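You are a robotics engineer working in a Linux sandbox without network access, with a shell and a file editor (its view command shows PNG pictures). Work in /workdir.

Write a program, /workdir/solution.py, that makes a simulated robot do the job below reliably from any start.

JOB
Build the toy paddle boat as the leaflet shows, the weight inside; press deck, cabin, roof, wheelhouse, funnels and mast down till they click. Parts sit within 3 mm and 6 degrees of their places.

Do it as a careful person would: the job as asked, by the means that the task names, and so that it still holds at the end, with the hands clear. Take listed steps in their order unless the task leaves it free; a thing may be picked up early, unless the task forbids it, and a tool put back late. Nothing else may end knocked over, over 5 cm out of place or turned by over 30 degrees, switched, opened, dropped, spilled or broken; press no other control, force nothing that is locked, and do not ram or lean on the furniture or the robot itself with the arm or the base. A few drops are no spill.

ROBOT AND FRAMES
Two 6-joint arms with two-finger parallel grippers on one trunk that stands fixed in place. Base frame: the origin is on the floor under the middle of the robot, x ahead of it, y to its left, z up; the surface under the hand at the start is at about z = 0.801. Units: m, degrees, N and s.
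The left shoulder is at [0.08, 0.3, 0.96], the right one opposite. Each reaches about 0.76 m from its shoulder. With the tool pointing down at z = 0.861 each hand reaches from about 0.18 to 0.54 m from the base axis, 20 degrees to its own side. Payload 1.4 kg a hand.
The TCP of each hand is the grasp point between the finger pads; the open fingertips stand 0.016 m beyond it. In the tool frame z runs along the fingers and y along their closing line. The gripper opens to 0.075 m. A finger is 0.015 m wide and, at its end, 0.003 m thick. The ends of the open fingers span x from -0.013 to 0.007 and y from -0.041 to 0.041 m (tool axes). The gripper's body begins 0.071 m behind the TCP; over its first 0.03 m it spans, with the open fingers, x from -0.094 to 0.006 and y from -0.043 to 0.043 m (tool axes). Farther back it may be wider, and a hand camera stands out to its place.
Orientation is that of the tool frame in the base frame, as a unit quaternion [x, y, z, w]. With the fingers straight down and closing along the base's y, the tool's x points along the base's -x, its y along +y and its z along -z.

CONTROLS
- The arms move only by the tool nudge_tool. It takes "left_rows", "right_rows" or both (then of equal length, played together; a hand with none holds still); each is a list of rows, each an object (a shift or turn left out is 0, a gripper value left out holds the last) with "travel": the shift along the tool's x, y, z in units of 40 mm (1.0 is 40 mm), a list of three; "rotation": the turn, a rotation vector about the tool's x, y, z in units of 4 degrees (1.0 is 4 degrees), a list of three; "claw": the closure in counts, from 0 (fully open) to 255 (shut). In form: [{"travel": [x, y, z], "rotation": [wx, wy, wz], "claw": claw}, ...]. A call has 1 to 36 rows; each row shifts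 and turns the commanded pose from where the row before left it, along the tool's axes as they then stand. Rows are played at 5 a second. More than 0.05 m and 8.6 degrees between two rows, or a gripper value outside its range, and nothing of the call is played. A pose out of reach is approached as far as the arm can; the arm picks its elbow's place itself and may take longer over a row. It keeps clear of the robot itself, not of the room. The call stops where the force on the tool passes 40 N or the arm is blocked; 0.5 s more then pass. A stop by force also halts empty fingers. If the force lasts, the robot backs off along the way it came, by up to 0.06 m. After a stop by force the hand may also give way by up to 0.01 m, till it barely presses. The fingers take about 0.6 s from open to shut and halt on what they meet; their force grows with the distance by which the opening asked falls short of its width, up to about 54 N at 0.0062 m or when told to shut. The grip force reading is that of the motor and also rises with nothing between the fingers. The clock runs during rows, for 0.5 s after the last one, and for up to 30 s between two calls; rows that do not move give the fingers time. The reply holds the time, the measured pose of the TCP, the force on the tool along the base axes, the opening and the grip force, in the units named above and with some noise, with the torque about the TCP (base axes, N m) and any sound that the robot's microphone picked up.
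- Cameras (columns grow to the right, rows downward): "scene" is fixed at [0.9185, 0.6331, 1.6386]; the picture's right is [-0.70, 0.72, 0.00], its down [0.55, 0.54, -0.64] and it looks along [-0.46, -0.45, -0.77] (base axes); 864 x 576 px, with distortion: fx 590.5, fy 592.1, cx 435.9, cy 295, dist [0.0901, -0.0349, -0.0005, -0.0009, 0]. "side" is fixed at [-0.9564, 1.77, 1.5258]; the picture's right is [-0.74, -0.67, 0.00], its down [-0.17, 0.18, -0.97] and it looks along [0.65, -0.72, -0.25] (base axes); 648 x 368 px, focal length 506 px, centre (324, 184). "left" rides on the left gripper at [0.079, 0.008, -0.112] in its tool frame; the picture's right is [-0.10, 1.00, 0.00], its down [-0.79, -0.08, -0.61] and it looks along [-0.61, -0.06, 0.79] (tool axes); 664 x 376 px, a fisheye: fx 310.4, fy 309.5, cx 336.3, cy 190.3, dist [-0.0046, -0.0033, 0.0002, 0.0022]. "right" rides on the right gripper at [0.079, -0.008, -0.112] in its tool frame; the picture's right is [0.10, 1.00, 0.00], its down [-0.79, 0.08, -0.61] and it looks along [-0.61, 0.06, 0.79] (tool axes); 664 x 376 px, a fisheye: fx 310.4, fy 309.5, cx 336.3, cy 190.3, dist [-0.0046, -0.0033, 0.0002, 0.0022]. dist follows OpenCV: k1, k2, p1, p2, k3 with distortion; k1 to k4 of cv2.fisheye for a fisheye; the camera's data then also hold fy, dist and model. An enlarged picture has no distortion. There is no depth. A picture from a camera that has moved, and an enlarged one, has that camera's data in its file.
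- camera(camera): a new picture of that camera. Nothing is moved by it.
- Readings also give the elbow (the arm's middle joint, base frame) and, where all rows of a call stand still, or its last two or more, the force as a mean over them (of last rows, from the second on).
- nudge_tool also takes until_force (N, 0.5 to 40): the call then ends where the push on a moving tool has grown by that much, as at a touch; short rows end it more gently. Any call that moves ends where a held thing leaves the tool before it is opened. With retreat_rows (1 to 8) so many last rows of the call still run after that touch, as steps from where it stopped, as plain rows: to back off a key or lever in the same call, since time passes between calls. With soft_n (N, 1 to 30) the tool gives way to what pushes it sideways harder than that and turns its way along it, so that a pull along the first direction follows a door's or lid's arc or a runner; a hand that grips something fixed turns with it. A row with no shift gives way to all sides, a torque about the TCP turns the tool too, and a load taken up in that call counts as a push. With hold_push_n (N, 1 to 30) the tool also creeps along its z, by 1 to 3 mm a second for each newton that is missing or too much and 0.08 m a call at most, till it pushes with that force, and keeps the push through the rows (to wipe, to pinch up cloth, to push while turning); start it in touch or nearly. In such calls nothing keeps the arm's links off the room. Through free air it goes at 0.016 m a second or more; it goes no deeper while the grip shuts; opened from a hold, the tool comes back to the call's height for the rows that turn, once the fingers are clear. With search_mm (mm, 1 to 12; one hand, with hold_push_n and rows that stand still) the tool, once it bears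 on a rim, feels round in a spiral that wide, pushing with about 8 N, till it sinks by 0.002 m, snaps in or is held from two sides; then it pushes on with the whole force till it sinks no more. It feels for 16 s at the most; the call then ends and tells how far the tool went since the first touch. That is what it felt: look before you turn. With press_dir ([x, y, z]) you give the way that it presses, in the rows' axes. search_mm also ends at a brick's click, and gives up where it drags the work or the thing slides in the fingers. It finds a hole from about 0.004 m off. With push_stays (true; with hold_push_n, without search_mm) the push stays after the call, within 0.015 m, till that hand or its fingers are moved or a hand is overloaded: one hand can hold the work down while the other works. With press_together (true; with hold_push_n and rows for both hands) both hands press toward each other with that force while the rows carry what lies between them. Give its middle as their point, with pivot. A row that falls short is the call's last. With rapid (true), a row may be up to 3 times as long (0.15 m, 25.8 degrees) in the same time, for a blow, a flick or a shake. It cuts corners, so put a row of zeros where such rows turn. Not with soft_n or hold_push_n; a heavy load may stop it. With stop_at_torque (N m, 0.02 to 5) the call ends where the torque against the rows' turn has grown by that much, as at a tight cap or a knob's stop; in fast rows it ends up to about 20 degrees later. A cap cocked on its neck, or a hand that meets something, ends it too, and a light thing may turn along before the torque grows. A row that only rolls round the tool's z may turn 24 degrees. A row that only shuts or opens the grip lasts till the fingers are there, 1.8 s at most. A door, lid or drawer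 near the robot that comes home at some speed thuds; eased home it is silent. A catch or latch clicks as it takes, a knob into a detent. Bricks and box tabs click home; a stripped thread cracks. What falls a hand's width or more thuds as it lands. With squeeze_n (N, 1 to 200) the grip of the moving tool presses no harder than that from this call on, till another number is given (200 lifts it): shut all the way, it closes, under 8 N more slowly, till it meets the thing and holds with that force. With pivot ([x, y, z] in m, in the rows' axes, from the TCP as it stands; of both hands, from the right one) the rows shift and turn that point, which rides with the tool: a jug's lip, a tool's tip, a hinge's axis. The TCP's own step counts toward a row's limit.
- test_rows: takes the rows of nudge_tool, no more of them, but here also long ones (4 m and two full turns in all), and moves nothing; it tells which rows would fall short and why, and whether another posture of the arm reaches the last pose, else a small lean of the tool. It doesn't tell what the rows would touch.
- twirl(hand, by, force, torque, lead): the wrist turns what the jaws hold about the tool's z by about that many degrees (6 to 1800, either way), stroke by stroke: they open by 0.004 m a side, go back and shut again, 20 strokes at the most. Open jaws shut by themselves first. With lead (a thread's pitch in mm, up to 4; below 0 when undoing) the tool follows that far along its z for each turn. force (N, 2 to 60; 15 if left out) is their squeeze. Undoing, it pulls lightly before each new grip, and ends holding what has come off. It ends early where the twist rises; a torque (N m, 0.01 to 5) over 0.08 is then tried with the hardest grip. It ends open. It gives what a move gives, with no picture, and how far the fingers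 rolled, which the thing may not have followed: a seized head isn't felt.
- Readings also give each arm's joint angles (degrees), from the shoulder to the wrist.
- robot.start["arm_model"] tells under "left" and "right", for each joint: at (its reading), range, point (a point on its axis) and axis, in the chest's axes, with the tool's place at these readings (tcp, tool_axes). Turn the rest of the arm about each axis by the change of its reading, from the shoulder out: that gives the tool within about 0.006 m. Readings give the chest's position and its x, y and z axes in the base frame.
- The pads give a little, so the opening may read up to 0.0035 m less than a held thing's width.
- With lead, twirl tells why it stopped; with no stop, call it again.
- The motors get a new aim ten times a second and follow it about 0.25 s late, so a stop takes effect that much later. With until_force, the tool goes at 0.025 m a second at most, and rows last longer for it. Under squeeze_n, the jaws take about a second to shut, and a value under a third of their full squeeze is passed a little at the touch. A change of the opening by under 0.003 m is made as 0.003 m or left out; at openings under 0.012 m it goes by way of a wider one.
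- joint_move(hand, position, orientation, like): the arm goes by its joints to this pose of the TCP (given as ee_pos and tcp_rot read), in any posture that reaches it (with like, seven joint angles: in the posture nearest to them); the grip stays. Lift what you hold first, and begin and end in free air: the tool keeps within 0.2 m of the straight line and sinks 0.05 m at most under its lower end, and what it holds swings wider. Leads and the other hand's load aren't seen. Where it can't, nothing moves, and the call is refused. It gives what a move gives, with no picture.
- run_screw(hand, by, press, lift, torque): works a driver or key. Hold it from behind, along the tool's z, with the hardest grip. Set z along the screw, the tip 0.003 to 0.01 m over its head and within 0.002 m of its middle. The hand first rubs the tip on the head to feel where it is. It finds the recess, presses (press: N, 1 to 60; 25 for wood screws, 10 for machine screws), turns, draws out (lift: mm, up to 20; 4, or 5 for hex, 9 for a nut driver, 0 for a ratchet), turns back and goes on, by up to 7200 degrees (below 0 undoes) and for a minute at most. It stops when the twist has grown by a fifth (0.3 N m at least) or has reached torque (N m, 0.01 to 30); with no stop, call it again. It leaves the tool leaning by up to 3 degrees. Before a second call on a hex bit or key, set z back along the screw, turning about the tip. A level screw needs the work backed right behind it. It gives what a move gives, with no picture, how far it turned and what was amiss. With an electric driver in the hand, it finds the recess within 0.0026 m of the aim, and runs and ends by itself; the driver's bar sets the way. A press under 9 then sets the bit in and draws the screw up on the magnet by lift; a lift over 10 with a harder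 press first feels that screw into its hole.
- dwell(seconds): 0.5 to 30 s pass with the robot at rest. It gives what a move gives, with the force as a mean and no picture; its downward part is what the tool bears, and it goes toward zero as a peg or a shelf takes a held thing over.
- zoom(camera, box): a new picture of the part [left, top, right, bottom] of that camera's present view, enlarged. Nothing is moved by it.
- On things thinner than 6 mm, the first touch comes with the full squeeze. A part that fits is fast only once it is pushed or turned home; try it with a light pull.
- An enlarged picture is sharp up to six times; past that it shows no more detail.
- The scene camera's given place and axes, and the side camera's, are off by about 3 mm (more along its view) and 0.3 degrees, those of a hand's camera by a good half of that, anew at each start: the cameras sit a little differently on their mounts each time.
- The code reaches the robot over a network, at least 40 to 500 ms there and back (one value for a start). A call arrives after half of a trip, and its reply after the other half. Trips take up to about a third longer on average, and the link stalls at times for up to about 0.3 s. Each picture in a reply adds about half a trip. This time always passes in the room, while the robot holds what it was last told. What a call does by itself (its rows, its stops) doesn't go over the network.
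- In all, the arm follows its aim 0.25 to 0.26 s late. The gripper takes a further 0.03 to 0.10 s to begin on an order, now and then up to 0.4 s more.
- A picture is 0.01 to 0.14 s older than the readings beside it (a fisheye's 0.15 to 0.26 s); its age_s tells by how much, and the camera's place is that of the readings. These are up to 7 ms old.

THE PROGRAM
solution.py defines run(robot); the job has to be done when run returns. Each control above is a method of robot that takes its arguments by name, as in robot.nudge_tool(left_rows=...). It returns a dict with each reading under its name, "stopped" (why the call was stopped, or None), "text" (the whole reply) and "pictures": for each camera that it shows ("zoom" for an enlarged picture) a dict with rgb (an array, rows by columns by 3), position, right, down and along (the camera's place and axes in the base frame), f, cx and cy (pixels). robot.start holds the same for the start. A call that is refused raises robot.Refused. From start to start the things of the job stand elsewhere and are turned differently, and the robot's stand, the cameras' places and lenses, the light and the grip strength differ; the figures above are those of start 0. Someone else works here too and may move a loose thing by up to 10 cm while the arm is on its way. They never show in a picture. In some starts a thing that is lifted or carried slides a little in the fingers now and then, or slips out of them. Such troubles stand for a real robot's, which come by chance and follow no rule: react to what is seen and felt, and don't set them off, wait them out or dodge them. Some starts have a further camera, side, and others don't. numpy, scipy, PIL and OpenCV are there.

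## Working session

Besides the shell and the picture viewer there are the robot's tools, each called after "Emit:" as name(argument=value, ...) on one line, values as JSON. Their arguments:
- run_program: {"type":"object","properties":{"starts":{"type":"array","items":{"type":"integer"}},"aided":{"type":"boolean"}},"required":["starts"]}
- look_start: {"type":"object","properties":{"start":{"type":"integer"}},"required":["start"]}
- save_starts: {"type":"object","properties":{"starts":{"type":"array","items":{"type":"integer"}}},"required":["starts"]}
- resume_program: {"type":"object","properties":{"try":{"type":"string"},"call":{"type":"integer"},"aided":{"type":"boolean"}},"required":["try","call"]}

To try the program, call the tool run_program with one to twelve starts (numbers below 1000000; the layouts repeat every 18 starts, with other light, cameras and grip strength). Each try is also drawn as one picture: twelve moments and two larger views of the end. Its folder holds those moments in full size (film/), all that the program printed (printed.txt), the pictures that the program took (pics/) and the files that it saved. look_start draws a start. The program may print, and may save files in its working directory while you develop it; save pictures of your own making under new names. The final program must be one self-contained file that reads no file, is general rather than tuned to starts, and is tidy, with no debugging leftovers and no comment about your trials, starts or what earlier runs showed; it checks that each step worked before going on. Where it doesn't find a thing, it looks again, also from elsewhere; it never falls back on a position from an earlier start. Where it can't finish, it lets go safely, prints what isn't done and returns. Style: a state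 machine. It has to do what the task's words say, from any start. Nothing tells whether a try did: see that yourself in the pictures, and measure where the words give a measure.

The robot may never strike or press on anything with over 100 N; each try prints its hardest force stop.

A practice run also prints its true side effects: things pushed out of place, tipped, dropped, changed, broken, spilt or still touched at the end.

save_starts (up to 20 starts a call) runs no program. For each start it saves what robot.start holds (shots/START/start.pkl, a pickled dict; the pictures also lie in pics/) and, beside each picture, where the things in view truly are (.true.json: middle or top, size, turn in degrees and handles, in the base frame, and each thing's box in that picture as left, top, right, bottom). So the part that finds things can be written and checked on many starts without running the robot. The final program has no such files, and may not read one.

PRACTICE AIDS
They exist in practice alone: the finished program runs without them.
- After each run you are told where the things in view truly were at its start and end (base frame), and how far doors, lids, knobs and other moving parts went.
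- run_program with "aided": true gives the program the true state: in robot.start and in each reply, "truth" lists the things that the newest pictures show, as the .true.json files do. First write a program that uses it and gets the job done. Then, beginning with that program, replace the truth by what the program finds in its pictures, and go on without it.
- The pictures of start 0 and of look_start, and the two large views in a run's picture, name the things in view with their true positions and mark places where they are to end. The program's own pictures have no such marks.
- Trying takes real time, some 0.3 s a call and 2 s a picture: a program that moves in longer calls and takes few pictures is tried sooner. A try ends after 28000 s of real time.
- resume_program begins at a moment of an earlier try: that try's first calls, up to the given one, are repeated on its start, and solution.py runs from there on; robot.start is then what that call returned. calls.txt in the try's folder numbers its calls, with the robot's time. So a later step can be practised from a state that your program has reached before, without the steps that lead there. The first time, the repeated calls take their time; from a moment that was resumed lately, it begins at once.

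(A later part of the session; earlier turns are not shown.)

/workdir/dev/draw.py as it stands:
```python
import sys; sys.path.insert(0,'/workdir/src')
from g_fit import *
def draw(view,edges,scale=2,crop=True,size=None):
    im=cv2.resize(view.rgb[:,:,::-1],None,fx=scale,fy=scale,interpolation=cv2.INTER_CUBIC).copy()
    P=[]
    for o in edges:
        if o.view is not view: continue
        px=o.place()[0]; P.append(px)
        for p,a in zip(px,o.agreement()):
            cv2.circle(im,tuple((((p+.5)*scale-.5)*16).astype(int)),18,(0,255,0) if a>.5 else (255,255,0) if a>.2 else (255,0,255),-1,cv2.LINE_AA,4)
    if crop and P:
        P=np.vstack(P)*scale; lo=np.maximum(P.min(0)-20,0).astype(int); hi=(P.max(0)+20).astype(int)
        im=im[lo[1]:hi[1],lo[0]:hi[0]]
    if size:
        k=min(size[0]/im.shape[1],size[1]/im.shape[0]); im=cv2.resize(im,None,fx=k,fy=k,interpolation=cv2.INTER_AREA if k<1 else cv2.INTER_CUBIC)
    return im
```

```bash
cd /workdir && cat src/h_kit.py src/j_arm.py
```

```text
from g_fit import *  # build: drop


# ----------------------------------------------------------------------------
# What each kind of part is like, how it can be held and where it belongs
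# ----------------------------------------------------------------------------

# Places on the pad that may bear on a part: x and z in tool axes, in millimetres, and the cost of using them
PAD_SPOTS = ((-3.2, 2, 0), (-2, 7, 0.2), (-1, 11, 0.55), (2.5, 11.5, 1.4), (-4.5, 11.5, 1.4))
TIP_SPOTS = ((-0.3, 12.3, 2), (3.8, 12, 2), (-5.3, 12, 2))


@dataclass
class Hold:
    """A place for the pads, in millimetres: their middle, the closing line and the part's width there."""
    point: tuple
    closing: np.ndarray
    width: float
    cost: float = 0.0
    spots: tuple = PAD_SPOTS


@dataclass(eq=False)
class Kind:
    name: str
    shape: Shape
    paints: list
    ups: list
    folds: int = 1
    holds: tuple = ()
    depth: float = 0.0
    drop: float = 0.0
    clicks: bool = False
    flips: bool = False

    @property
    def is_round(self):
        return self.folds == ROUND

    @cached_property
    def turns(self):
        """The turns that leave the part as it is."""
        turns = pose(turn(Z * np.arange(self.folds)[:, None] * 2 * math.pi / self.folds))
        flip = pose(turn(X * math.pi), 2 * self.shape.centre[2] * Z)
        return np.concatenate([turns, turns @ flip]) if self.flips else turns

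    @cached_property
    def rests(self):
        """For each of the ups, the pose in which the part lies on z = 0 with its middle over the origin."""
        shape, rests = self.shape, []
        faces = ConvexHull(shape.corners).equations
        heights = -faces @ np.r_[shape.patches[0].mean(0), 1]
        for up in self.ups:
            face = faces[np.argmin(heights + (faces[:, :3] @ up > -0.9))]
            rotation = turn_between(face[:3], -Z)
            rests.append(pose(rotation, np.r_[-(rotation @ shape.centre)[:2], -face[3]]))
        return np.array(rests)

    def nearest(self, where, other):
        """Of the poses in which the part is just as in the first, the one that is turned least from the other."""
        poses = where @ self.turns
        where = poses[np.argmax((poses[:, :3, :3] * other[:3, :3]).sum((1, 2)))]
        return where @ pose(turn(Z * self.is_round * heading(inverse(where) @ other)))

    def distance(self, where, other, tolerance):
        """By how many times the tolerance a part in one pose is shifted or turned from a part in the other."""
        middle = pose(position=self.shape.centre)
        step = difference(self.nearest(where, other) @ middle, other @ middle) / tolerance
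        return max(length(step[:3]), length(step[3:]))


ROUND = 24
SEATED = spread(2.2, 4)

# paints: by which it is spotted; ups: its directions that may point up when it lies loose; folds: its symmetry;
# depth: how far it slides onto its seat; drop: how far above the seat it may be let go
HULL = Kind("hull", hull_shape(), [RED], [Z], 1, (Hold((0, 26.3, 30), Y, 31.4), Hold((0, -26.3, 30), Y, 31.4)))
WEIGHT = Kind("weight", weight_shape(), [STEEL], [Z, Y, X], 2,
              (Hold((0, 0, 16), Y, 20), Hold((0, 0, 16), X, 40), Hold((0, 0, 11), X, 40), Hold((0, 0, 11), Y, 20),
               Hold((0, 0, 11), Z, 22)), 12 * MM, 6 * MM, flips=True)
DECK = Kind("deck", deck_shape(), [YELLOW], [Z], 1, (Hold((2, 0, 12), Y, 35.8), Hold((0, 0, 12), X, 59.4, 0.3)),
            19 * MM, clicks=True)
RING = Kind("life ring", ring_shape(), [RED, WHITE], [Z], ROUND, (Hold((0, 0, 5.5), Y, 29),), 14.5 * MM, 2 * MM)
WHEEL = Kind("paddle wheel", wheel_shape(), [GREEN], [X], ROUND, (Hold((16, 0, 0), Z, 46), Hold((0, 0, 0), Y, 42, 2)),
             12 * MM, 2 * MM, flips=True)
CABIN = Kind("cabin", cabin_shape(), [WHITE], [Z, -Z, Y, X], 2,
             (Hold((0, 0, 24), Y, 48), Hold((33.4, 0, 24), X, 5.2, 1), Hold((0, 21.4, 24), Y, 5.2, 1),
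              Hold((0, 21.4, 17), Z, 34, 1)),
             14.5 * MM, clicks=True)
ROOF = Kind("roof", roof_shape(), [BLUE], [Z, -Z], 1,
            (Hold((0, 0, 12), Y, 56), Hold((WHEELHOUSE_X, 0, 21), Y, 17.8, 0.5), Hold((WHEELHOUSE_X, 0, 21), X, 17.8, 0.5)),
            10 * MM, clicks=True)
WHEELHOUSE = Kind("wheelhouse", wheelhouse_shape(), [RED, WHITE], [Z, X, -Z], 4,
                  (Hold((0, 0, 25), Y, 33), Hold((0, 0, 15), Z, 30, 1)), 13 * MM, clicks=True)
FUNNEL = Kind("funnel", funnel_shape(), [ORANGE], [X, Z, -Z], ROUND,
              (Hold((0, 0, 27), Y, 18.6), Hold((0, 0, 36), Y, 19, 0.6), Hold((0, 0, 12), Y, 18.4, 0.6), Hold((0, 0, 22), Z, 44, 1)),
              14.5 * MM, clicks=True)
MAST = Kind("mast", mast_shape(), [WHITE], [Z, X], ROUND, (Hold((0, 0, 45), Y, 12.2),), 14.5 * MM, clicks=True)
FLAG = Kind("flag", flag_shape(), [GREEN], [Z, Y], 1,
            (*[Hold((0, 0, z), turn(Z * angle * DEG) @ Y, 13.8, abs(angle) / 60 + cost)
               for angle in range(-60, 61, 20) for z, cost in ((8.5, 0), (13.5, 0.6))],
             *[Hold((0, 0, 8.5), turn(Z * angle * DEG) @ Y, 13.8, 1, TIP_SPOTS) for angle in (-58, 58)],
             Hold((0, 0, 8.5), Z, 17, 1)), 19 * MM, 1.5 * MM, flips=True)

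# The leaflet's steps in their order: the kind of part, the step that it sits on, and its seat there in millimetres
LEAFLET = [(WEIGHT, HULL, (0, 0, POCKET_FLOOR)),
           (DECK, HULL, (0, 0, HULL_TOP)),
           (RING, HULL, (STERN_PEG, 0, HULL_TOP + DECK_TOP)),
           (WHEEL, HULL, (FORK_X, 0, FORK_FLOOR + 3)),
           (CABIN, DECK, (0, 0, DECK_TOP)),
           (ROOF, CABIN, (0, 0, CABIN_TOP - ROOF_UNDER)),
           (WHEELHOUSE, ROOF, (WHEELHOUSE_X, 0, ROOF_TOP)),
           (FUNNEL, ROOF, (FUNNEL_X, FUNNEL_Y, ROOF_TOP)),
           (FUNNEL, ROOF, (FUNNEL_X, -FUNNEL_Y, ROOF_TOP)),
           (MAST, HULL, (BOW_PEG, 0, HULL_TOP + DECK_TOP)),
           (FLAG, MAST, (0, 0, MAST_SHOULDER))]


class Part(Frame):
    """One piece of the kit. It has a parent while its place is known."""

    def __init__(self, kind, support=None, seat=(0, 0, 0)):
        super().__init__(np.eye(4), shape=kind.shape)
        self.kind, self.support = kind, support
        self.seat = pose(turn(X * 90 * DEG) if kind is WHEEL else None, np.array(seat) * MM)
        self.presses, self.clicked, self.done = 0, False, False

    @property
    def home(self):
        """The part's pose on its seat: on its support as that stands, and lined up with the hull."""
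        hull = self.support
        while hull.support:
            hull = hull.support
        return pose(hull.pose[:3, :3], self.support.pose[:3, 3]) @ self.seat

    def is_near_seat(self, tolerance):
        return self.kind.distance(self.pose, self.home, tolerance) < 1


def joined_kind(parts):
    """The first of the parts with the others on it, as one thing. It can be held by what has clicked on near its middle."""
    solids, fillers, holds = [], [], []
    for part in parts:
        where = inverse(parts[0].pose) @ part.pose
        about, by = turn_vector(where[:3, :3]) / DEG, where[:3, 3] / MM
        solids += [moved(solid, about, by) for solid in part.shape.solids]
        fillers += [moved(solid, about, by) for solid in part.shape.fillers]
        if part is parts[0] or part.clicked and length(by[:2]) < 10:
            holds += [Hold(where[:3, :3] @ hold.point + by, where[:3, :3] @ hold.closing, hold.width, hold.cost) for hold in part.kind.holds]
    return Kind("boat", Shape(*solids, fillers=fillers, spacing=2.5), [RED, YELLOW], [Z], 1, tuple(holds))
from i_find import *  # build: drop


# ----------------------------------------------------------------------------
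# An arm: its readings, and where its hand and camera truly are
# ----------------------------------------------------------------------------

OPEN = 0.075
FINGER_SHAPES, PALM_SHAPE, WRIST_SHAPE = {way: finger_shape(way) for way in (1, -1)}, palm_shape(), wrist_shape()
FOREARM_SHAPE = Shape(prism(circle(40, sides=8), 0, FOREARM / MM, OTHER), spacing=100)
JOINT_PLAY = np.radians([0.2, 0.2, 0.25, 0.4, 0.4, 0.25])

# Balls that enclose the hand: middle in tool axes and radius, in millimetres
HAND_BALLS = np.array([(-5, 38, -5, 24), (-5, -38, -5, 24), (-20, 45, -50, 38), (-20, -45, -50, 38), (-65, 40, -75, 42),
                       (-65, -40, -75, 42), (-35, 0, -100, 50), (-44, 0, -165, 50), (35, 0, -127, 25), (82, 0, -125, 26)]) * MM
BALL_RADII = np.r_[HAND_BALLS[:, 3], np.full(9, 0.052)]


class Arm:
    def __init__(self, name, belief, start):
        self.name, self.belief = name, belief
        self.base, self.hand = Frame(pose(position=arm_base(name))), Frame(np.eye(4), shape=PALM_SHAPE)
        self.fingers = [Frame(np.eye(4), self.hand, shape) for shape in FINGER_SHAPES.values()]
        self.offsets, self.play, self.stretch_error = Errors(), Errors(), Errors()
        self.read(start)
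        self.lens = start["pictures"][name]
        self.mount = inverse(forward(name, self.q)[0]) @ camera_pose(self.lens)
        self.camera = Frame(self.mount, self.hand)
        self.last_seen, self.held = self.q, None
        self.halt()
        belief.reset(self.base, spread([12, 5, 5], [0.5, 0.7, 0.5]))
        belief.reset(self.offsets, np.radians([0.5, 1, 1.2, 3, 2, 2.5]))
        belief.reset(self.play, JOINT_PLAY)
        belief.reset(self.stretch_error, spread([8, 1.5, 1.5], 0.01))
        belief.reset(self.camera, spread(2, 0.2))
        self.predict()

    def halt(self):
        """Note that the arm's command stands where the arm does."""
        self.aim = self.target = self.q
        self.sent, self.trim = forward(self.name, self.q)[0], np.zeros(6)

    def read(self, reply):
        def reading(key):
            return np.array(reply[f"{self.name}_{key}"])

        self.q = solve_joints(self.name, pose(Rotation.from_quat(reading("tcp_rot")).as_matrix(), reading("ee_pos")))[0]
        self.stretch, self.width = stretch(self.name, self.q), float(reading("width"))
        self.force = reading("force")  # dev
        self.hand.local = self.tool(self.q)
        for way, finger in zip(FINGER_SHAPES, self.fingers):
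            finger.local = pose(position=way * Y * self.width / 2)

    def read_picture(self, picture):
        self.q = solve_joints(self.name, camera_pose(picture) @ inverse(self.mount))[0]
        self.hand.local = self.tool(self.q)

    def predict(self):
        """Tell the belief how sure the hand's pose is after the moves since the last picture."""
        moved_by = abs(self.q - self.last_seen).max()
        kept = math.exp(-moved_by / (30 * DEG)) * (0.9 if moved_by > 0.2 * DEG else 0.98)
        self.play.local, self.last_seen = kept * self.play.local, self.q
        self.hand.local = self.tool(self.q)
        by_joints, by_base = jacobian(self.name, self.q), np.eye(6)
        by_base[:3, 3:] = -skew(self.hand.local[:3, 3] - self.base.local[:3, 3])
        play = JOINT_PLAY * max(1, length(self.stretch_error.local) / 0.012)
        self.belief.reset(self.play, play * math.sqrt(1 - kept**2), {self.play: kept * np.eye(6)})
        self.belief.reset(self.hand, spread(0.15, 0.06), {self.offsets: by_joints, self.play: by_joints, self.base: by_base,
                                                          self.stretch_error: self.stretch * np.eye(6)})

    def unsettle(self):
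        self.belief.loosen(self.base, spread([8, 5, 3], 0.3))
        self.belief.loosen(self.stretch_error, spread([10, 0, 0], 0))
        self.belief.loosen(self.play, 2 * JOINT_PLAY)
        self.predict()

    @property
    def to_world(self):
        return shifted(self.base.local, self.stretch * self.stretch_error.local[:3]) @ pose(position=-arm_base(self.name))

    @property
    def errors(self):
        return self.offsets.local + self.play.local

    def tool(self, q):
        """Where the tool truly is at these joint readings."""
        return self.to_world @ forward(self.name, q + self.errors)[0]

    def joints(self, tool):
        """The joint readings that bring the tool truly there, and their room to the limits."""
        return solve_joints(self.name, inverse(self.to_world) @ tool, self.errors)

    def nearest_joints(self, tool):
        """Where the tool is out of reach as it stands, it leans outwards as far as it has to."""
        leans, outwards = np.arange(0, 45, 1.5) * DEG, tool[..., None, :3, 3] - self.base.local[:3, 3]
        turns = turn((unit(np.cross(outwards, Z)) * leans[:, None]).reshape(-1, 3)).reshape(*tool.shape[:-2], -1, 3, 3)
        q, room = self.joints(pose(turns @ tool[..., None, :3, :3], tool[..., None, :3, 3]))
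        best = np.argmax(np.minimum(room, 0) - 0.05 * leans, -1)
        return np.clip(np.take_along_axis(q, best[..., None, None], -2)[..., 0, :], JOINT_LOW, JOINT_HIGH)

    def balls(self, q):
        """The middles of balls that enclose the hand, the wrist's yaw motor, the forearm (four) and the upper arm (four)."""
        tool, points, axes = forward(self.name, q + self.errors)
        shoulder, elbow, wrist = points[..., 1:2, :], points[..., 2:3, :], points[..., 3:4, :]
        along = np.arange(4)[:, None] / 4
        middles = [apply(tool, HAND_BALLS[:, :3]), (points + 0.06 * axes)[..., 4:5, :],
                   wrist + (elbow - wrist) * along, elbow + (shoulder - elbow) * along]
        return apply(self.to_world, np.concatenate(middles, -2))

    def links(self, q):
        """The forearm and the wrist as bodies."""
        _, (_, _, elbow, wrist, centre, _), axes = forward(self.name, q + self.errors)
        return [Frame(self.to_world @ pose(np.c_[np.cross(unit(run), axes[3]), -axes[3], unit(run)], start), shape=shape)
                for shape, start, run in ((FOREARM_SHAPE, elbow, wrist - elbow), (WRIST_SHAPE, wrist, centre - wrist))]

    def box_round(self, point, radius):
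        """The part of the hand camera's fisheye picture that holds a ball."""
        local = apply(inverse(self.camera.pose), point)
        size = np.array(self.lens["rgb"].shape[1::-1])
        middle = unit(local[:2]) * angle_between(local, Z) * self.lens["f"] + (self.lens["cx"], self.lens["cy"])
        half = np.clip(math.atan2(radius, length(local)) * self.lens["f"], 56, 260) * np.array([1, 0.5])
        middle = np.clip(middle, half, size - half)
        return [int(round(edge)) for edge in (*(middle - half), *(middle + half))]
```

```bash
cd /workdir && cat src/l_plan.py
```

```text
from k_world import *  # build: drop


# ----------------------------------------------------------------------------
# Planning: free room, routes, viewpoints and grips
# ----------------------------------------------------------------------------

TRUNK_FRONT = 0.135
HANDY, EASY_REACH = np.array([0.38, -0.03]), 0.5


def hand_corners(width):
    """The hand's outermost points in tool axes."""
    fingers = [shape.corners + way * Y * width / 2 + Z * MM for way, shape in FINGER_SHAPES.items()]
    return np.vstack([*fingers, PALM_SHAPE.corners])


def hand_skin(width):
    fingers = [shape.edge_points[::5] + way * Y * width / 2 for way, shape in FINGER_SHAPES.items()]
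    return np.vstack([hand_corners(width), *fingers, PALM_SHAPE.edge_points])


class Room:
    """What is in an arm's way at the moment, but for some parts."""

    def __init__(self, world, arm, *but):
        self.arm, self.backdrop, self.to_board = arm, world.backdrop.shape, inverse(world.board.pose)
        bodies = world.fixtures + [part for part in world.known if {arm.held, *but}.isdisjoint(part.lineage())]
        self.skins = [(body.centre, body.shape.radius, apply(body.pose, body.shape.skin)) for body in bodies]
        self.other_balls = world.other(arm).balls(world.other(arm).q)

    def points_near(self, middle, radius):
        near = [skin for centre, size, skin in self.skins if length(centre - middle) < radius + size + FAR]
        return np.vstack([np.zeros((0, 3)), *near])

    def height(self, points):
        """How far the lowest of the points is above the board or the counter."""
        points = apply(self.to_board, points)
        return (points[..., 2] - ground_height(points, 2 * MM)).min(-1)

    def hand_gap(self, tool, width):
        """How far the hand is from the parts and from what stands behind the board."""
        points = apply(inverse(tool), self.points_near(apply(tool, (0, 0, -0.08)), 0.12))
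        gaps = [shape.gap(points - way * Y * width / 2) for way, shape in FINGER_SHAPES.items()]
        behind = self.backdrop.gap(apply(self.to_board @ tool, hand_skin(width)))
        return min(*gaps, PALM_SHAPE.gap(points) - 2 * MM, behind)

    def arm_gap(self, q, with_other=True):
        """For each posture, how far the arm is from the trunk, from itself, from the counter and from the other arm."""
        balls, count = self.arm.balls(q), len(HAND_BALLS)

        def apart(these, radii, those, their_radii):
            distances = np.linalg.norm(these[..., :, None, :] - those[..., None, :, :], axis=-1)
            return (distances - radii[:, None] - their_radii).min((-1, -2))

        hand, radii = balls[..., :count, :], BALL_RADII[:count]
        gaps = [(hand[..., 0] - radii).min(-1) - TRUNK_FRONT, apart(hand, radii, balls[..., -4:, :], BALL_RADII[-4:]),
                self.height(balls[..., count:-4, :]) - 0.05]
        if with_other:
            gaps.append(apart(balls, BALL_RADII, self.other_balls, BALL_RADII))
        return np.min(gaps, 0)

    def body_gap(self, shape, where):
        """How far a body is from the parts, from the board and from what stands behind it."""
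        corners, near = apply(where, shape.corners), self.points_near(apply(where, shape.centre), shape.radius)
        return min(shape.gap(apply(inverse(where), near)), self.height(corners), self.backdrop.gap(apply(self.to_board, corners)))

    def wrist_gap(self, q):
        return self.body_gap(WRIST_SHAPE, self.arm.links(q)[1].pose)

    def gap(self, q):
        """How far the arm, and what it holds, is from everything in one posture."""
        arm, tool = self.arm, self.arm.tool(q)
        gaps = [self.arm_gap(q), self.wrist_gap(q), self.hand_gap(tool, arm.width), self.height(apply(tool, hand_corners(arm.width)))]
        return min(*gaps, self.body_gap(arm.held.shape, tool @ arm.held.local) if arm.held else FAR)


def straight(start, goal, pitch=0.015):
    """Poses along the straight way, without the start."""
    step = difference(goal, start)
    count = 1 + int(max(length(step[:3]) / pitch, length(step[3:]) / (8.2 * DEG)))
    return nudged(start, step * np.arange(1, count + 1)[:, None] / count)


def route(room, goal):
    """The lowest free way to the goal's joints, and by how much it comes too close to something, if it does."""
    arm = room.arm
    first, last = arm.tool(arm.q), arm.tool(goal)
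    along = np.linspace(0, 1, 2 + int(max(abs(goal - arm.q).max() / (7 * DEG), length(last[:3, 3] - first[:3, 3]) / 0.028)))[:, None]
    swing = arm.tool(arm.q + along * (goal - arm.q))
    line = pose(swing[:, :3, :3], first[:3, 3] + along * (last[:3, 3] - first[:3, 3]))
    ends, best = [(first[:3, 3], room.gap(arm.q)), (last[:3, 3], room.gap(goal))], (None, math.inf)
    for rise, across in itertools.product((0, 0.03, 0.06, 0.09, 0.13, 0.18, 0.25), (line, swing)):
        across = across.copy()
        across[:, 2, 3] = np.maximum(across[:, 2, 3], min(first[2, 3], last[2, 3]) + rise)
        way = arm.nearest_joints(np.concatenate([straight(first, across[0]), across[1:], straight(across[-1], last)]))
        tools, shortfall = arm.tool(way), 0
        for k in RANDOM.permutation(len(way)):
            wanted = min(15 * MM, *[gap - 2 * MM + 0.15 * length(tools[k, :3, 3] - end) for end, gap in ends])
            shortfall = max(shortfall, wanted - room.gap(way[k]))
            if shortfall > best[1]:
                break
        best = min(best, (way, shortfall), key=lambda choice: choice[1])
        if not shortfall:
            break
    return best


def viewpoints(room, point, distances, elevations):
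    """Postures in which the hand's camera looks at the point past its fingers, and the camera's place in each."""
    arm, sight = room.arm, turn(-Y * 16 * DEG) @ Z
    azimuth, elevation, roll, distance = grid(np.arange(-135, 136, 15), elevations, (-25, 0, 25), distances).reshape(-1, 4).T
    rotations = (axis_turns(2, azimuth * DEG) @ axis_turns(1, (elevation - 74) * DEG) @ FINGERS_DOWN
                 @ turn(sight * roll[:, None] * DEG))
    eyes = point - distance[:, None] * (rotations @ sight)
    q, reach = arm.joints(pose(rotations, eyes - rotations @ arm.camera.local[:3, 3]))
    free = (reach > 3 * DEG) & (room.arm_gap(q) > 0.025)
    return q[free], eyes[free]


# The room that may be left between an open finger and its part, and how deep a plan may let a fingertip touch
LEEWAYS, GRAZE = np.array([8, 5.5, 3.5]) * MM, 1.2 * MM


@dataclass
class Grip:
    """The tool's pose in a part's frame, and the part's width between the pads."""
    tool: np.ndarray
    width: float
    cost: float

    @property
    def openings(self):
        """With which the hand may come and go, from the widest."""
        return np.minimum(self.width + 2 * LEEWAYS, OPEN)

    def fits(self, width):
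        return -4.5 * MM < width - self.width < 3 * MM


@cache
def grips_of(kind):
    """Every way of holding a part of this kind in which the hand touches it with the pads alone."""
    grips, tried = [], np.zeros((0, 4, 4))
    for hold, angle, way in itertools.product(kind.holds, range(0, 360, 15), (1, -1)):
        closing = way * hold.closing
        along = turn(hold.closing * angle * DEG) @ unit(np.cross(hold.closing, X if abs(closing[2]) > 0.5 else Z))
        middle = pose(np.c_[np.cross(closing, along), closing, along], np.array(hold.point) * MM)
        if (abs(tried - middle).max((1, 2)) < 1e-5).any():
            continue
        tried = np.concatenate([tried, kind.turns @ middle])
        for x, z, cost in hold.spots:
            grip = Grip(middle @ pose(position=(-x * MM, 0, -z * MM)), hold.width * MM, hold.cost + cost)
            skin = apply(inverse(grip.tool), kind.shape.skin)
            gaps = (shape.gap(skin - side * Y * width / 2) for side, shape in FINGER_SHAPES.items()
                    for width in (grip.width + 4 * MM, grip.openings[0]))
            if PALM_SHAPE.gap(skin) > 6 * MM and all(gap > MM for gap in gaps):
                grips.append(grip)
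    return grips


@dataclass
class Transfer:
    """One carry: the tool's pose in the part's frame, and the part's pose on the board or in the frame of its home."""
    arm: Arm
    part: Part
    grip: Grip
    grasp: np.ndarray
    onto: Frame
    place: np.ndarray
    opening_before: float
    opening_after: float
    cost: float

    @property
    def goal(self):
        return (self.part.home if self.onto is self.part.support else self.onto.pose) @ self.place


def free_places(world, part):
    """Poses in which the part can be put down on the board, with room round it and within easy reach."""
    pitch, corner = 4 * MM, np.array([-0.3, -0.6, 0])

    def cells(points):
        return tuple(np.moveaxis(np.clip((points - corner)[..., :2] / pitch, 0, (149, 299)).astype(int), -1, 0))

    room, kind = Room(world, world.arms[0], part), part.kind
    free = np.ones((150, 300), np.uint8)
    free[cells(apply(room.to_board, room.points_near(world.board.pose[:3, 3], 1)))] = 0
    free[cells(np.r_[BOARD_HALF * MM, 0])[0]:] = 0
    free = cv2.distanceTransform(cv2.morphologyEx(free, cv2.MORPH_OPEN, None, iterations=2), cv2.DIST_L2, 3) * pitch
    spots, places = grid(np.arange(-0.075, 0.08, 0.005), np.arange(-0.39, 0.4, 0.01), [0]).reshape(-1, 3), []
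    outline, remoteness = part.shape.skin[::1 + len(part.shape.skin) // 150], abs(apply(world.board.pose, spots)[:, 0] - HANDY[0])
    for rest in kind.rests[kind.rests[:, 2, 2] > -0.9][:2]:
        for yaw in [0] if kind.is_round and rest[2, 2] > 0.9 else range(0, 360, 30):
            poses = pose(turn(Z * yaw * DEG), spots) @ rest
            outlines = apply(poses, outline)
            gaps = free[cells(outlines)].min(1) * (ground_height(outlines) == 0).all(1)
            merit = np.where(gaps > 8 * MM, np.minimum(gaps, 0.035) - 0.25 * remoteness, -1)
            while merit.max() > -1:
                places.append(world.board.pose @ poses[merit.argmax()])
                merit[np.linalg.norm(spots - spots[merit.argmax()], axis=1) < 0.1] = -1
    return places


class GripPlanner:
    """Finds the cheapest chain of carries from where a part is to where it is wanted.

    A hold is (place, side, grip, turn of the part). Its clearances are checked only when a chain would use it.
    """

    REGRIP = 4.0

    def __init__(self, world, part, shunned, ignored=None):
        self.world, self.part, self.shunned = world, part, shunned
        self.rooms, self.grips = [Room(world, arm, part, ignored) for arm in world.arms], grips_of(world.kind_of(part))
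        holder = world.holder
        if holder:
            self.grips = self.grips + [Grip(inverse(part.local), holder.width + 0.5 * MM, 0)]
        self.tools = part.kind.turns @ np.array([grip.tool for grip in self.grips])[:, None]
        self.corners = np.array([apply(grip.tool, hand_corners(grip.openings[-1])) for grip in self.grips])
        self.places, self.costs, self.endings, self.openings, self.seat = [], [], [], {}, None
        self.add_place(part.pose)
        if holder:
            hold = world.arms.index(holder), len(self.grips) - 1, 0
            self.costs[0].fill(np.inf)
            self.costs[0][hold], self.openings[(0, *hold)] = 0, holder.width

    def add_place(self, place, ending=np.inf):
        """Note a pose that the part may have, how awkward each hold is there, and the cost of leaving it there."""
        uphill = place[2] @ self.part.kind.turns
        heights = (self.corners @ uphill[:, :3].T).min(1) + uphill[:, 3] - self.world.board.pose[2, 3]
        above = heights > ground_height(apply(self.rooms[0].to_board, place[:3, 3]), -0.03) - GRAZE
        tools, costs = place @ self.tools[above], np.full((2, *above.shape), np.inf)
        lean = np.arccos(np.clip(-tools[:, 2, 2], -1, 1))
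        for cost, arm in zip(costs, self.world.arms):
            if length(place[:3, 3] - arm_base(arm.name)) < 0.78:
                reach = arm.joints(tools)[1] / DEG
                cost[above] = np.where(reach > 1, 4 * np.maximum(1 - reach / 15, 0) ** 3 + 0.8 * lean**2, np.inf)
        self.places.append(place)
        self.costs.append(costs)
        self.endings.append(ending)

    def press_costs(self):
        """A wrist that is bent too far can't press the part home: then the part has to be taken anew on its seat."""
        tools = self.places[self.seat] @ self.tools
        strain = np.array([abs(wind_up(arm.name, arm.joints(tools)[0])).max(-1) for arm in self.world.arms]) * FIRM_PUSH / MOST_WIND_UP
        return np.where(strain < 1, 2 * strain**2, strain * (10 if self.part.presses else 3))

    def crowding(self, place, side, grip, turned):
        """The cost of a hold for how close the hand comes to other things, and the opening at which that is least."""
        room, tool, grip = self.rooms[side], self.places[place] @ self.tools[grip, turned], self.grips[grip]
        above = shifted(tool, Z * (self.part.kind.depth + 12 * MM if place == self.seat else 5 * MM))
        q, reach = room.arm.joints(np.array([tool, above]))
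        if reach.min() < 0 or min(*room.arm_gap(q, False), room.wrist_gap(q[0])) < 8 * MM or room.hand_gap(tool, grip.width) < 0:
            return np.inf, OPEN
        best = -np.inf, OPEN
        for opening, leeway in zip(grip.openings, LEEWAYS):
            leeway = min(leeway, 3 * (room.height(apply(tool, hand_corners(opening))) + GRAZE))
            if leeway > max(best[0], 0):
                gaps = [room.hand_gap(shifted(tool, -back * tool[:3, 2]), opening) for back in (0, 0.04)]
                best = max(best, (min(leeway, *gaps), opening))
        failures = sum(length(difference(tool, other) / spread(12, 12)) < 1 for other in self.shunned)
        return (np.inf if best[0] < -GRAZE else 4 * max(1 - best[0] / (7 * MM), 0) ** 2.5 + 1.5 * failures), best[1]

    def cheapest_chain(self, links):
        """Its cost and its holds, two a carry. The links are the costs at the best turn, by place, side and grip."""
        links, fixed = links.reshape(len(links), -1), np.tile([grip.cost + self.REGRIP for grip in self.grips], 2)
        total, came_from = np.r_[0, np.full(len(links) - 1, np.inf)], {}
        for _ in range(min(4, len(links) - 1)):
            taken = total[:, None] + links
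            left = taken.min(0) + fixed + links
            for place in np.flatnonzero(left.min(1) < total):
                total[place], hold = left[place].min(), left[place].argmin()
                came_from[place] = taken[:, hold].argmin(), *divmod(hold, len(self.grips))
        chain, place = [], np.argmin(total + self.endings)
        while place in came_from:
            before, side, grip = came_from[place]
            chain = [(end, side, grip, self.costs[end][side, grip].argmin()) for end in (before, place)] + chain
            place = before
        return np.min(total + self.endings), chain

    def first_transfer(self):
        links = np.array([costs.min(2) for costs in self.costs])
        while True:
            cost, chain = self.cheapest_chain(links)
            fresh = [hold for hold in chain if hold not in self.openings]
            if not fresh:
                break
            for place, side, grip, turned in fresh:
                extra, self.openings[place, side, grip, turned] = self.crowding(place, side, grip, turned)
                self.costs[place][side, grip, turned] += extra
                links[place, side, grip] = self.costs[place][side, grip].min()
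        self.result = cost, chain  # build: drop
        if not chain:
            return None
        (_, side, grip, taken), (place, _, _, left) = chain[:2]
        turns, on_board = self.part.kind.turns, self.rooms[0].to_board @ self.places[place]
        onto, where = (self.part.support, np.eye(4)) if place == self.seat else (self.world.board, on_board)
        return Transfer(self.world.arms[side], self.part, self.grips[grip], self.tools[grip, taken], onto,
                        where @ turns[left] @ inverse(turns[taken]), self.openings[chain[0]], self.openings[chain[1]], cost)

    def to_seat(self):
        """The first carry on the part's way to its seat, or None."""
        self.seat = len(self.places)
        self.add_place(shifted(self.part.home, Z * self.part.kind.drop), 0)
        self.costs[self.seat] = 1.5 * self.costs[self.seat] + self.part.kind.clicks * self.press_costs()
        transfer = self.first_transfer()
        return transfer if transfer and transfer.cost < 2 * self.REGRIP + 1 else self.by_the_board(lambda place: np.inf)

    def by_the_board(self, ending):
        """The first carry if the part may be put down on the board; ending gives the cost of leaving it at a place."""
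        for place in free_places(self.world, self.part):
            self.add_place(place, ending(place[:3, 3]))
        return self.first_transfer()


def reach_to(point):
    return min(length((point - arm_base(name))[:2]) for name in SIDE)


def next_transfer(world, part, shunned):
    """The next carry towards seating a part: of the part, of a boat that stands too far off, or of what is in the way."""
    hull, held = world.hull, world.holder and world.holder.held
    far = reach_to(hull.pose[:3, 3])

    def nearer(place):
        return 30 * length(place[:2] - HANDY) if held or reach_to(place) < far - 0.03 else np.inf

    def aside(place):
        return 40 * sum(max(0.15 - length(place - body.centre), 0) for body in (part, hull))

    if held is hull or not held and far > EASY_REACH and len(shunned) < 3 and grips_of(world.kind_of(hull)):
        transfer = GripPlanner(world, hull, shunned).by_the_board(nearer)
        if transfer or held:
            return transfer
    transfer = GripPlanner(world, part, shunned).to_seat() if held in (None, part) else None
    if held:
        return transfer or GripPlanner(world, held, shunned).by_the_board(aside)
    cost = transfer.cost if transfer else np.inf
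    for other in world.parts[1:] if cost > 4 * GripPlanner.REGRIP else []:
        near = min(length(other.centre - point) for point in (part.centre, part.home[:3, 3])) < 0.13
        if near and other.parent is world.board and other is not part:
            without = GripPlanner(world, part, shunned, other).to_seat()
            if without and without.cost + 1.5 * GripPlanner.REGRIP < cost:
                return GripPlanner(world, other, shunned).by_the_board(aside) or transfer
    return transfer
```

```bash
cd /workdir && cat dev/lg dev/rec.py dev/t31.py dev/tracer.py dev/build.py; ls dev runs | head -150 | tr '\n' ' '; df -h /workdir | tail -1
```

```text
#!/bin/bash
# lg RUN START [from-pattern] [exclude-regex]
f=$(printf "/workdir/runs/%03d_start%s/out.txt" $1 $2)
sed -n "/${3:-CHOOSE}/,\$p" $f | grep -Ev "${4:- move | look | aim | travel |opening|CHOOSE| CHECK }" | sed -E 's/ +/ /g; s/\. /  /g; s/ +/ /g' | cut -c1-170
"""recorded runs: looks.pkl + pics"""
import os; os.environ['OPENBLAS_NUM_THREADS']='1'
import sys,glob,json,pickle,time; sys.path.insert(0,'/workdir/src')
from n_machine import *
from draw import draw
from mont import mont
np.set_printoptions(precision=2,suppress=True,linewidth=170)
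def mmdeg(d): return np.r_[d[:3] / MM, d[3:] / DEG]
def nm(b): return b.kind.name.split()[-1][:7] if isinstance(b, Part) else 'board' if b.shape.radius > .3 else 'finger'
def picture(f):
    p=json.load(open(f[:-4]+'.json')); p['rgb']=cv2.imread(f)[:,:,::-1].copy(); return p
class Rec:
    def __init__(s,run,start=None):
        s.d=run if start is None else glob.glob('/workdir/runs/%03d_start%d'%(run,start))[0]; s.looks=[]
        with open(s.d+'/looks.pkl','rb') as f:
            while True:
                try: s.looks.append(pickle.load(f))
                except Exception: break
        F=sorted(glob.glob(s.d+'/pics/*_zoom.png'),key=lambda f:int(f.split('/')[-1].split('_')[0]))
        for l in s.looks:
            for k,v in enumerate(l['views']): v['n']=l['n']-len(l['views'])+k+1; v['file']=F[v['n']-1] if v['n']<=len(F) else None
    def pic(s,v): return picture(v['file'])
    def start(s):
        if os.path.exists(s.d+'/start.pkl'): r=pickle.load(open(s.d+'/start.pkl','rb'))
        else: r=pickle.load(open('/workdir/shots/%s/start.pkl'%s.d.split('start')[-1],'rb'))
        r['pictures']={h:picture(s.d+'/pics/000_%s.png'%h) for h in SIDE}
        return r
    def views(s,w,look):
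        for a,r in zip(w.arms,look['arms']):
            T=forward(a.name,r['q'])[0]
            a.read({a.name+'_tcp_rot':Rotation.from_matrix(T[:3,:3]).as_quat(),a.name+'_ee_pos':T[:3,3],a.name+'_width':r['width'],a.name+'_force':[0,0,0]})
        return [w.view(w.arms[v['arm']=='right'],s.pic(v)) for v in look['views']]
def agr(edges): return ' '.join('%s %.2f'%(nm(b),agreement(edges,b)) for b in dict.fromkeys(o.body for o in edges))
# free fit of each picture of one arm against the recorded world
from rec import *
import rw
run,start,name=int(sys.argv[1]),int(sys.argv[2]),sys.argv[3]
R=Rec(run,start)
def restore(R,r):
    w=World(R.start())
    for a,d in zip(w.arms,r['arms']):
        a.q,a.width=d['q'],d['width']; a.base.local,a.offsets.local,a.play.local,a.camera.local,a.hand.local=d['base'],d['offsets'],d['play'],d['camera'],d['hand']; a.stretch=stretch(a.name,a.q); a.stretch_error.local=d.get('stretch_error',np.zeros(6)); a.halt(); a.last_seen=a.q
        for way,f in zip(FINGER_SHAPES,a.fingers): f.local=pose(position=way*Y*a.width/2)
        for f in (a.base,a.offsets,a.camera): w.belief.reset(f,spread(.01,.01))
    w.board.local=r['board']; w.belief.reset(w.board,spread(.01,.01))
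    for p,(nme,where,done,held) in zip(w.parts,r['parts']):
        if where is None: continue
        arm=min(w.arms,key=lambda a:length(a.hand.pose[:3,3]-where[:3,3]))
        w.place(p,where,arm.hand if held else p.support if done else w.board,spread(1,1)); p.done=done
        if held: arm.held=p
    return w
if __name__=='__main__':
  ref=[l for l in R.looks if l['n']==int(sys.argv[4])][0]
  for l in R.looks[2:int(sys.argv[5])]:
    if name not in [v['arm'] for v in l['views']]: continue
    l2=dict(l); l2['board']=ref['board']; l2['parts']=[p if p[3] or k==1 else rp for k,(p,rp) in enumerate(zip(l['parts'],ref['parts']))]
    w=restore(R,l2); a=w.arms[name=='right']; a.base.local=ref['arms'][name=='right']['base']
    V=[v for v,d in zip(R.views(w,l),l['views']) if d['arm']==name]
    for k in range(2):
        w.belief.reset(a.offsets,np.radians([2,2,2,3,3,2])); a.predict()
        B=[w.board,*w.known]; E=fit(w.belief,V,B,B)
    tool,P,A=forward(name,a.q+a.errors); com=apply(tool,(-.03,0,-.11))
    tq=-np.cross(A,com-P)[:,2]*1000
    print(l['n'],(a.q/DEG).round(0),a.errors/DEG,tq[3:].round(0),agr(E)[:60])
# ---- development tracing ----
import sys, time, pickle, traceback, os
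np.set_printoptions(precision=1, suppress=True, linewidth=200)
TR = dict(n=0, calls=0, clock=0, out=None, truth={})
def trace(*a):
    print('%4.0f c%d p%d' % (TR['clock'], TR['calls'], TR['n']), *[' '.join(str(x).replace('array', '').replace('np.float64', '').split()) if i else x for i, x in enumerate(a)], file=TR['out'], flush=True)
def mmdeg(d): return np.r_[d[:3] / MM, d[3:] / DEG]
def nm(b): return b.kind.name.split()[-1][:7] if isinstance(b, Part) else 'board' if b.shape.radius > .3 else 'finger'
def trace_look(world, views, edges):
    for view in views:
        TR['n'] += 1
        im = view.rgb[:, :, ::-1].copy()
        for o in edges:
            if o.view is view:
                for p, a in zip(o.place()[0], o.agreement()):
                    cv2.circle(im, tuple((np.clip(p, -99, 999) * 16).astype(int).tolist()), 14, (0, 255, 0) if a > .5 else (255, 255, 0) if a > .2 else (255, 0, 255), -1, cv2.LINE_AA, 4)
        cv2.putText(im, str(TR['n']), (5, 25), 0, .9, (255, 255, 255), 2)
        cv2.imwrite('o%03d.jpg' % TR['n'], im)
    bodies = list(dict.fromkeys(o.body for o in edges))
    trace('   look', ' '.join('%s %.2f/%d' % (nm(b), agreement(edges, b), showing(edges, b)) for b in bodies))
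    pickle.dump(dict(n=TR['n'], views=[dict(pose=v.frame.pose, f=v.focal, middle=v.middle, call=v.call, arm=v.arm_name) for v in views], board=world.board.pose,
                     parts=[(p.kind.name, p.pose if world.knows(p) else None, p.done, any(p is a.held for a in world.arms)) for p in world.parts],
                     arms=[dict(q=a.q, hand=a.hand.pose, width=a.width, base=a.base.local, offsets=a.offsets.local, play=a.play.local, stretch_error=a.stretch_error.local, camera=a.camera.local) for a in world.arms], truth=dict(TR['truth'])), TR['log'])
    TR['log'].flush()
def true_place(part):
    T = TR['truth']; key = part.kind.name.split()[-1]
    if 'boat hull' not in T: return ''
    h = T['boat hull']; R = turn(Z * h['yaw'] * DEG); out = []
    for t in TR['last']:
        if t['name'].split()[-1] == key: out.append(np.r_[(np.array(t['centre']) - h['centre']) @ R / MM, wrap((t['yaw'] - h['yaw']) * DEG) / DEG, t.get('tilt', 0)])
    return ('true', out)
class Spy:
    def __init__(s, robot): s.robot, s.start, s.Refused = robot, robot.start, robot.Refused
    def __getattr__(s, name):
        def call(**kw):
            r = getattr(s.robot, name)(**kw); TR['calls'] += 1; TR['clock'] = r.get('clock', TR['clock'])
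            for t in r.get('truth') or []: TR['truth'][t['name']] = t
            if name == 'zoom': TR['last'] = r.get('truth') or []
            if name not in ('zoom', 'test_rows') or name == 'test_rows' and 'every row' not in r['text']:
                extra = [l for l in r['text'].splitlines() if not l.startswith(('left_', 'right_', 'chest', 'clock', 'stops so')) and 'joints allow' not in l]
                if extra or r['stopped']: trace('      TEXT', extra, r['stopped'])
            return r
        return call
plain_run = run
def run(robot):
    TR['out'], TR['log'] = open('out.txt', 'w'), open('looks.pkl', 'wb')
    pickle.dump({k: v for k, v in robot.start.items() if k != 'pictures'}, open('start.pkl', 'wb'))
    try: plain_run(Spy(robot))
    except Exception: trace(traceback.format_exc()); print(traceback.format_exc()[-300:])
    trace('cpu %.0f' % time.process_time())
"""build.py [dev]: concatenate src/*.py to solution.py; dev keeps the lines marked '# dev'"""
import sys,glob,re
dev='dev' in sys.argv[1:]
out=open('/workdir/src/_head.txt').read()
for f in sorted(glob.glob('/workdir/src/[a-z]_*.py')):
    out+=''.join(l for l in open(f) if '# build: drop' not in l and (dev or not l.rstrip().endswith('# dev')))
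out=re.sub(r'\n{4,}','\n\n\n',out)
if dev: out+='\n\n'+open('/workdir/dev/tracer.py').read()+''.join('\n'+a for a in sys.argv[2:])+'\n'
open('/workdir/solution.py','w').write(out)
compile(out,'solution.py','exec'); print(len(out.splitlines()),'lines')
dev: __pycache__ build.py draw.py ed.py exp.py lg mont.py old.py rec.py rw.py show.py t1.py t13.py t14.py t15.py t16.py t17.py t18.py t19.py t20.py t21.py t22.py t23.py t24.py t25.py t26.py t27.py t28.py t30.py t31.py t32.py t33.py t34.py t35.py tracer.py truth.py tune.py  runs: 002_start4 003_start4 004_start4 005_start0 005_start1 005_start2 006_start10 006_start11 006_start12 006_start16 006_start17 006_start3 006_start4 006_start5 006_start6 006_start7 006_start8 006_start9 007_start3 007_start5 007_start7 008_start3 008_start5 008_start7 008_start9 009_start21 009_start3 010_start12 010_start3 010_start4 011_start12 011_start4 012_start11 012_start12 012_start13 012_start14 012_start15 012_start16 012_start3 012_start4 012_start5 012_start7 013_start4 013_start5 014_start3 014_start4 014_start5 015_start5 016_start3 016_start5 017_start3 017_start5 018_start0 018_start1 018_start10 018_start17 018_start2 018_start7 019_start3 020_start0 020_start10 020_start2 020_start6 020_start8 020_start9 021_start19 021_start22 021_start23 021_start25 021_start29 021_start30 021_start31 021_start32 021_start33 021_start34 021_start39 021_start6 /dev/vda        252G  5.9G   76G   8% /
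```

```bash
cd /workdir && cat > /tmp/s.py <<'E'
import re,glob,collections
for f in sorted(glob.glob('/workdir/runs/02[01]_*/out.txt')):
    out=[]
    for l in open(f):
        if ' look ' in l:
            for n,a,c in re.findall(r'(\w+) (\d\.\d\d)/(\d+)',l):
                if n=='hull' and 12<int(c)<=50 and float(a)<.42: out.append('%s:%s/%s'%(l.split()[2],a,c))
    print(f.split('/')[-2],' '.join(out))
E
python /tmp/s.py; dev/lg 21 34 "FIT deck" " move | aim | travel |opening" | head -70
```

```text
020_start0 p40:0.20/33 p50:0.34/50 p64:0.34/33 p66:0.34/40 p122:0.41/44 p124:0.40/37
020_start10 
020_start2 p46:0.41/45
020_start6 p76:0.38/41 p78:0.36/27 p80:0.35/28 p82:0.37/31 p84:0.38/32 p86:0.38/28 p88:0.37/30 p94:0.35/42
020_start8 p73:0.33/40 p75:0.31/37 p95:0.40/19
020_start9 p34:0.25/39 p96:0.30/20 p122:0.40/35 p124:0.33/44
021_start19 p79:0.40/13
021_start22 p127:0.40/41
021_start23 p107:0.39/42 p109:0.39/49
021_start25 p88:0.41/19
021_start29 
021_start30 
021_start31 p73:0.15/15 p93:0.37/27
021_start32 p11:0.39/30 p113:0.40/23
021_start33 p129:0.35/45
021_start34 p27:0.15/25 p29:0.14/27 p31:0.14/27 p33:0.23/43 p35:0.26/44 p37:0.16/27 p39:0.14/25 p41:0.15/25 p43:0.23/46 p45:0.17/43 p47:0.15/29 p49:0.12/40 p51:0.21/43 p53:0.16/39 p55:0.19/41 p57:0.17/39 p59:0.14/41 p61:0.22/43 p63:0.16/43 p65:0.13/43 p67:0.14/42
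021_start39 p117:0.40/37 p123:0.39/23
021_start6 p104:0.31/17 p106:0.33/16 p190:0.17/38 p195:0.01/21 p215:0.24/14 p220:0.22/38 p221:0.14/48
 122 c73 p25 FIT deck
 127 c77 p27 look board 0.78/32 hull 0.15/25 deck 0.84/107 wheelho 0.76/0 funnel 0.57/9 weight 0.21/0 wheel 0.78/0 flag 0.60/0
 127 c77 p27 in hand [ 1 -0.1 -0 0.4 0.7 0 ]
 131 c81 p29 look board 0.79/33 hull 0.14/27 deck 0.85/107 wheelho 0.63/0 funnel 0.64/16 ring 0.53/0 wheel 0.80/0 flag 0.69/0
 134 c85 p31 look board 0.78/33 hull 0.14/27 deck 0.83/107 funnel 0.62/26 wheel 0.79/0 flag 0.65/0
 134 c85 p31 above [ 0.9 -0 3.4 -0 -0.2 0.3]
 137 c86 p31 stir [ 0 -0.3 7.2] [ 1.3 -1.8 6 ]
 140 c87 p31 stir [ 0 -0.3 7.2] [0.6 0.2 4.1]
 143 c88 p31 stir [ 0.4 -0.6 7.1] [ 0.7 -0.6 4.3]
 146 c89 p31 AGAIN [ 1.2 0 -0.5 -0.2 -0.9 0 ]
 148 c90 p31 in hand [ 1 -0.1 -0 0.3 0.7 0 ]
 151 c94 p33 look board 0.79/35 hull 0.23/43 deck 0.83/107 wheelho 0.70/0 funnel 0.66/15 ring 0.58/0 wheel 0.78/0 flag 0.70/0
 154 c98 p35 look board 0.77/32 hull 0.26/44 deck 0.84/107 funnel 0.63/26 wheel 0.78/0 flag 0.66/0
 154 c98 p35 above [ 0.8 -0.6 4 -0.2 -0.2 0 ]
 157 c99 p35 stir [ 0.1 -0.5 7.2] [ 1.3 -1.5 5.4]
 160 c100 p35 stir [ 0.1 -0.6 7.1] [-0.6 -0.6 4.9]
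 163 c101 p35 stir [ 0.4 -0.2 7.1] [ 0.4 -0.8 5.3]
 166 c102 p35 AGAIN [ 0.9 -0.3 -0.5 -0.4 -0.6 -0.2]
 167 c103 p35 in hand [ 1.1 -0.1 -0.1 0.3 0.9 0 ]
 170 c107 p37 look board 0.78/34 hull 0.16/27 deck 0.83/109 wheelho 0.67/0 funnel 0.63/17 ring 0.57/0 wheel 0.79/0 flag 0.72/0
 174 c111 p39 look board 0.76/33 hull 0.14/25 deck 0.83/110 wheelho 0.34/0 funnel 0.64/27 wheel 0.79/0 flag 0.69/0
 174 c111 p39 above [ 0.4 0.4 3.4 -0 -0.3 0.1]
 176 c112 p39 stir [ 0.3 -0.6 6.8] [ 1.1 -2.1 5 ]
 179 c113 p39 stir [ 0.2 -0.6 6.8] [0.3 0.2 3 ]
 182 c114 p39 stir [ 0.5 -0.3 7 ] [ 0.1 -0.2 2.7]
 185 c115 p39 AGAIN [ 1.1 -0.8 -0.9 -0.5 -0.5 -0.3]
 187 c116 p39 SETBACK the deck does not go onto its seat
 187 c116 p39 RECOVER deck
 190 c118 p39 CHOOSE deck
 190 c118 p39 PLAN deck left cost 5.9 width 36 to hull [1.5 1.7] [35.4 51.9]
 190 c118 p39 FIT deck
 193 c122 p41 look board 0.73/33 hull 0.15/25 deck 0.85/112 wheelho 0.78/0 funnel 0.65/9 weight 0.15/0 wheel 0.80/0 flag 0.63/0
 193 c122 p41 in hand [ 0.2 0 -0 0.1 0.5 0 ]
 197 c126 p43 look board 0.77/35 hull 0.23/46 deck 0.83/112 wheelho 0.68/0 funnel 0.58/13 weight 0.06/0 ring 0.48/0 wheel 0.78/0 flag 0.73/0
 200 c130 p45 look board 0.78/33 hull 0.17/43 deck 0.82/112 wheelho 0.55/0 funnel 0.63/22 wheel 0.77/0 flag 0.72/0
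 200 c130 p45 above [ 0.1 -0.1 4.2 -0.1 -0.4 -0 ]
 203 c131 p45 stir [0.4 0.3 7.8] [-0.1 -1.5 2.6]
 206 c132 p45 stir [0.5 0 7.4] [ 0.4 -0.2 3.4]
 208 c133 p45 stir [0.6 0 7.3] [ 1.4 -2.5 4 ]
 211 c134 p45 AGAIN [ 0.8 -0.2 -0.2 -0.5 -0.6 -0.2]
 213 c135 p45 in hand [ 0.1 -0 -0.1 0.1 0.6 0 ]
 216 c139 p47 look board 0.78/35 hull 0.15/29 deck 0.83/122 wheelho 0.67/0 funnel 0.63/16 weight 0.05/0 ring 0.49/0 wheel 0.76/0 flag 0.73/0
 220 c143 p49 look board 0.80/34 hull 0.12/40 deck 0.82/122 wheelho 0.62/0 funnel 0.62/20 wheel 0.78/0 flag 0.72/0
 220 c143 p49 above [ 0 -0.3 5.3 0 -0.3 0.1]
 222 c144 p49 stir [ 1 -0.4 6.9] [ 0.9 -1.9 5.2]
 225 c145 p49 stir [ 1.2 -0.5 6.9] [0.3 0.9 3.5]
 228 c146 p49 stir [ 1 -1.1 7.1] [-0.4 -0.4 3 ]
 231 c147 p49 AGAIN [ 1.8 -0.7 -0.7 -0.5 -1.3 -0.2]
 233 c148 p49 in hand [ 0.3 -0 -0.3 0.1 1.2 0 ]
 236 c152 p51 look board 0.77/36 hull 0.21/43 deck 0.83/118 wheelho 0.73/0 funnel 0.67/12 ring 0.49/0 wheel 0.77/0 flag 0.75/0
 240 c156 p53 look board 0.79/34 hull 0.16/39 deck 0.83/118 wheelho 0.64/0 funnel 0.64/23 wheel 0.79/0 flag 0.74/0
 240 c156 p53 above [-0.3 -0.3 2.9 -0.1 0 -0.1]
 242 c157 p53 stir [ 0.3 -0.5 6.8] [ 1 -2 5.2]
 245 c158 p53 stir [ 0.2 -0.5 6.7] [-0.2 -0.2 5 ]
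 248 c159 p53 stir [ 0.3 -0.2 6.6] [ 0.2 -1.2 5.1]
 251 c160 p53 AGAIN [ 0.7 -0.3 -0.9 -0.5 -0.5 -0.2]
 253 c161 p53 SETBACK the deck does not go onto its seat
 253 c161 p53 RECOVER deck
 256 c163 p53 CHOOSE deck
 256 c163 p53 PLAN deck left cost 7.4 width 36 to hull [3.3 3.3] [35.4 51.9]
 256 c163 p53 FIT deck
 259 c167 p55 look board 0.75/33 hull 0.19/41 deck 0.85/101 wheelho 0.71/0 funnel 0.63/7 weight 0.15/0 wheel 0.77/0 flag 0.68/0
 259 c167 p55 in hand [ 0.1 0 -0.1 0.1 0.6 -0 ]
 262 c171 p57 look board 0.79/35 hull 0.17/39 deck 0.82/101 wheelho 0.74/0 funnel 0.62/15 ring 0.45/0 wheel 0.78/0 flag 0.77/0
 266 c175 p59 look board 0.79/34 hull 0.14/41 deck 0.82/101 wheelho 0.68/0 funnel 0.65/20 wheel 0.78/0 flag 0.74/0
 266 c175 p59 above [ 0.3 0.4 3.2 -0.1 -0.3 -0.2]
 268 c176 p59 stir [0.7 0.1 6.8] [-0.1 0.2 3.6]
 271 c177 p59 stir [ 0.6 -0.2 6.6] [-0.6 0.9 2.7]
 274 c178 p59 stir [ 0.8 -0.3 6.4] [ 0.6 -0.7 3.8]
 277 c179 p59 AGAIN [ 1.9 -0.8 -1 -0.4 -0.7 0.1]
```

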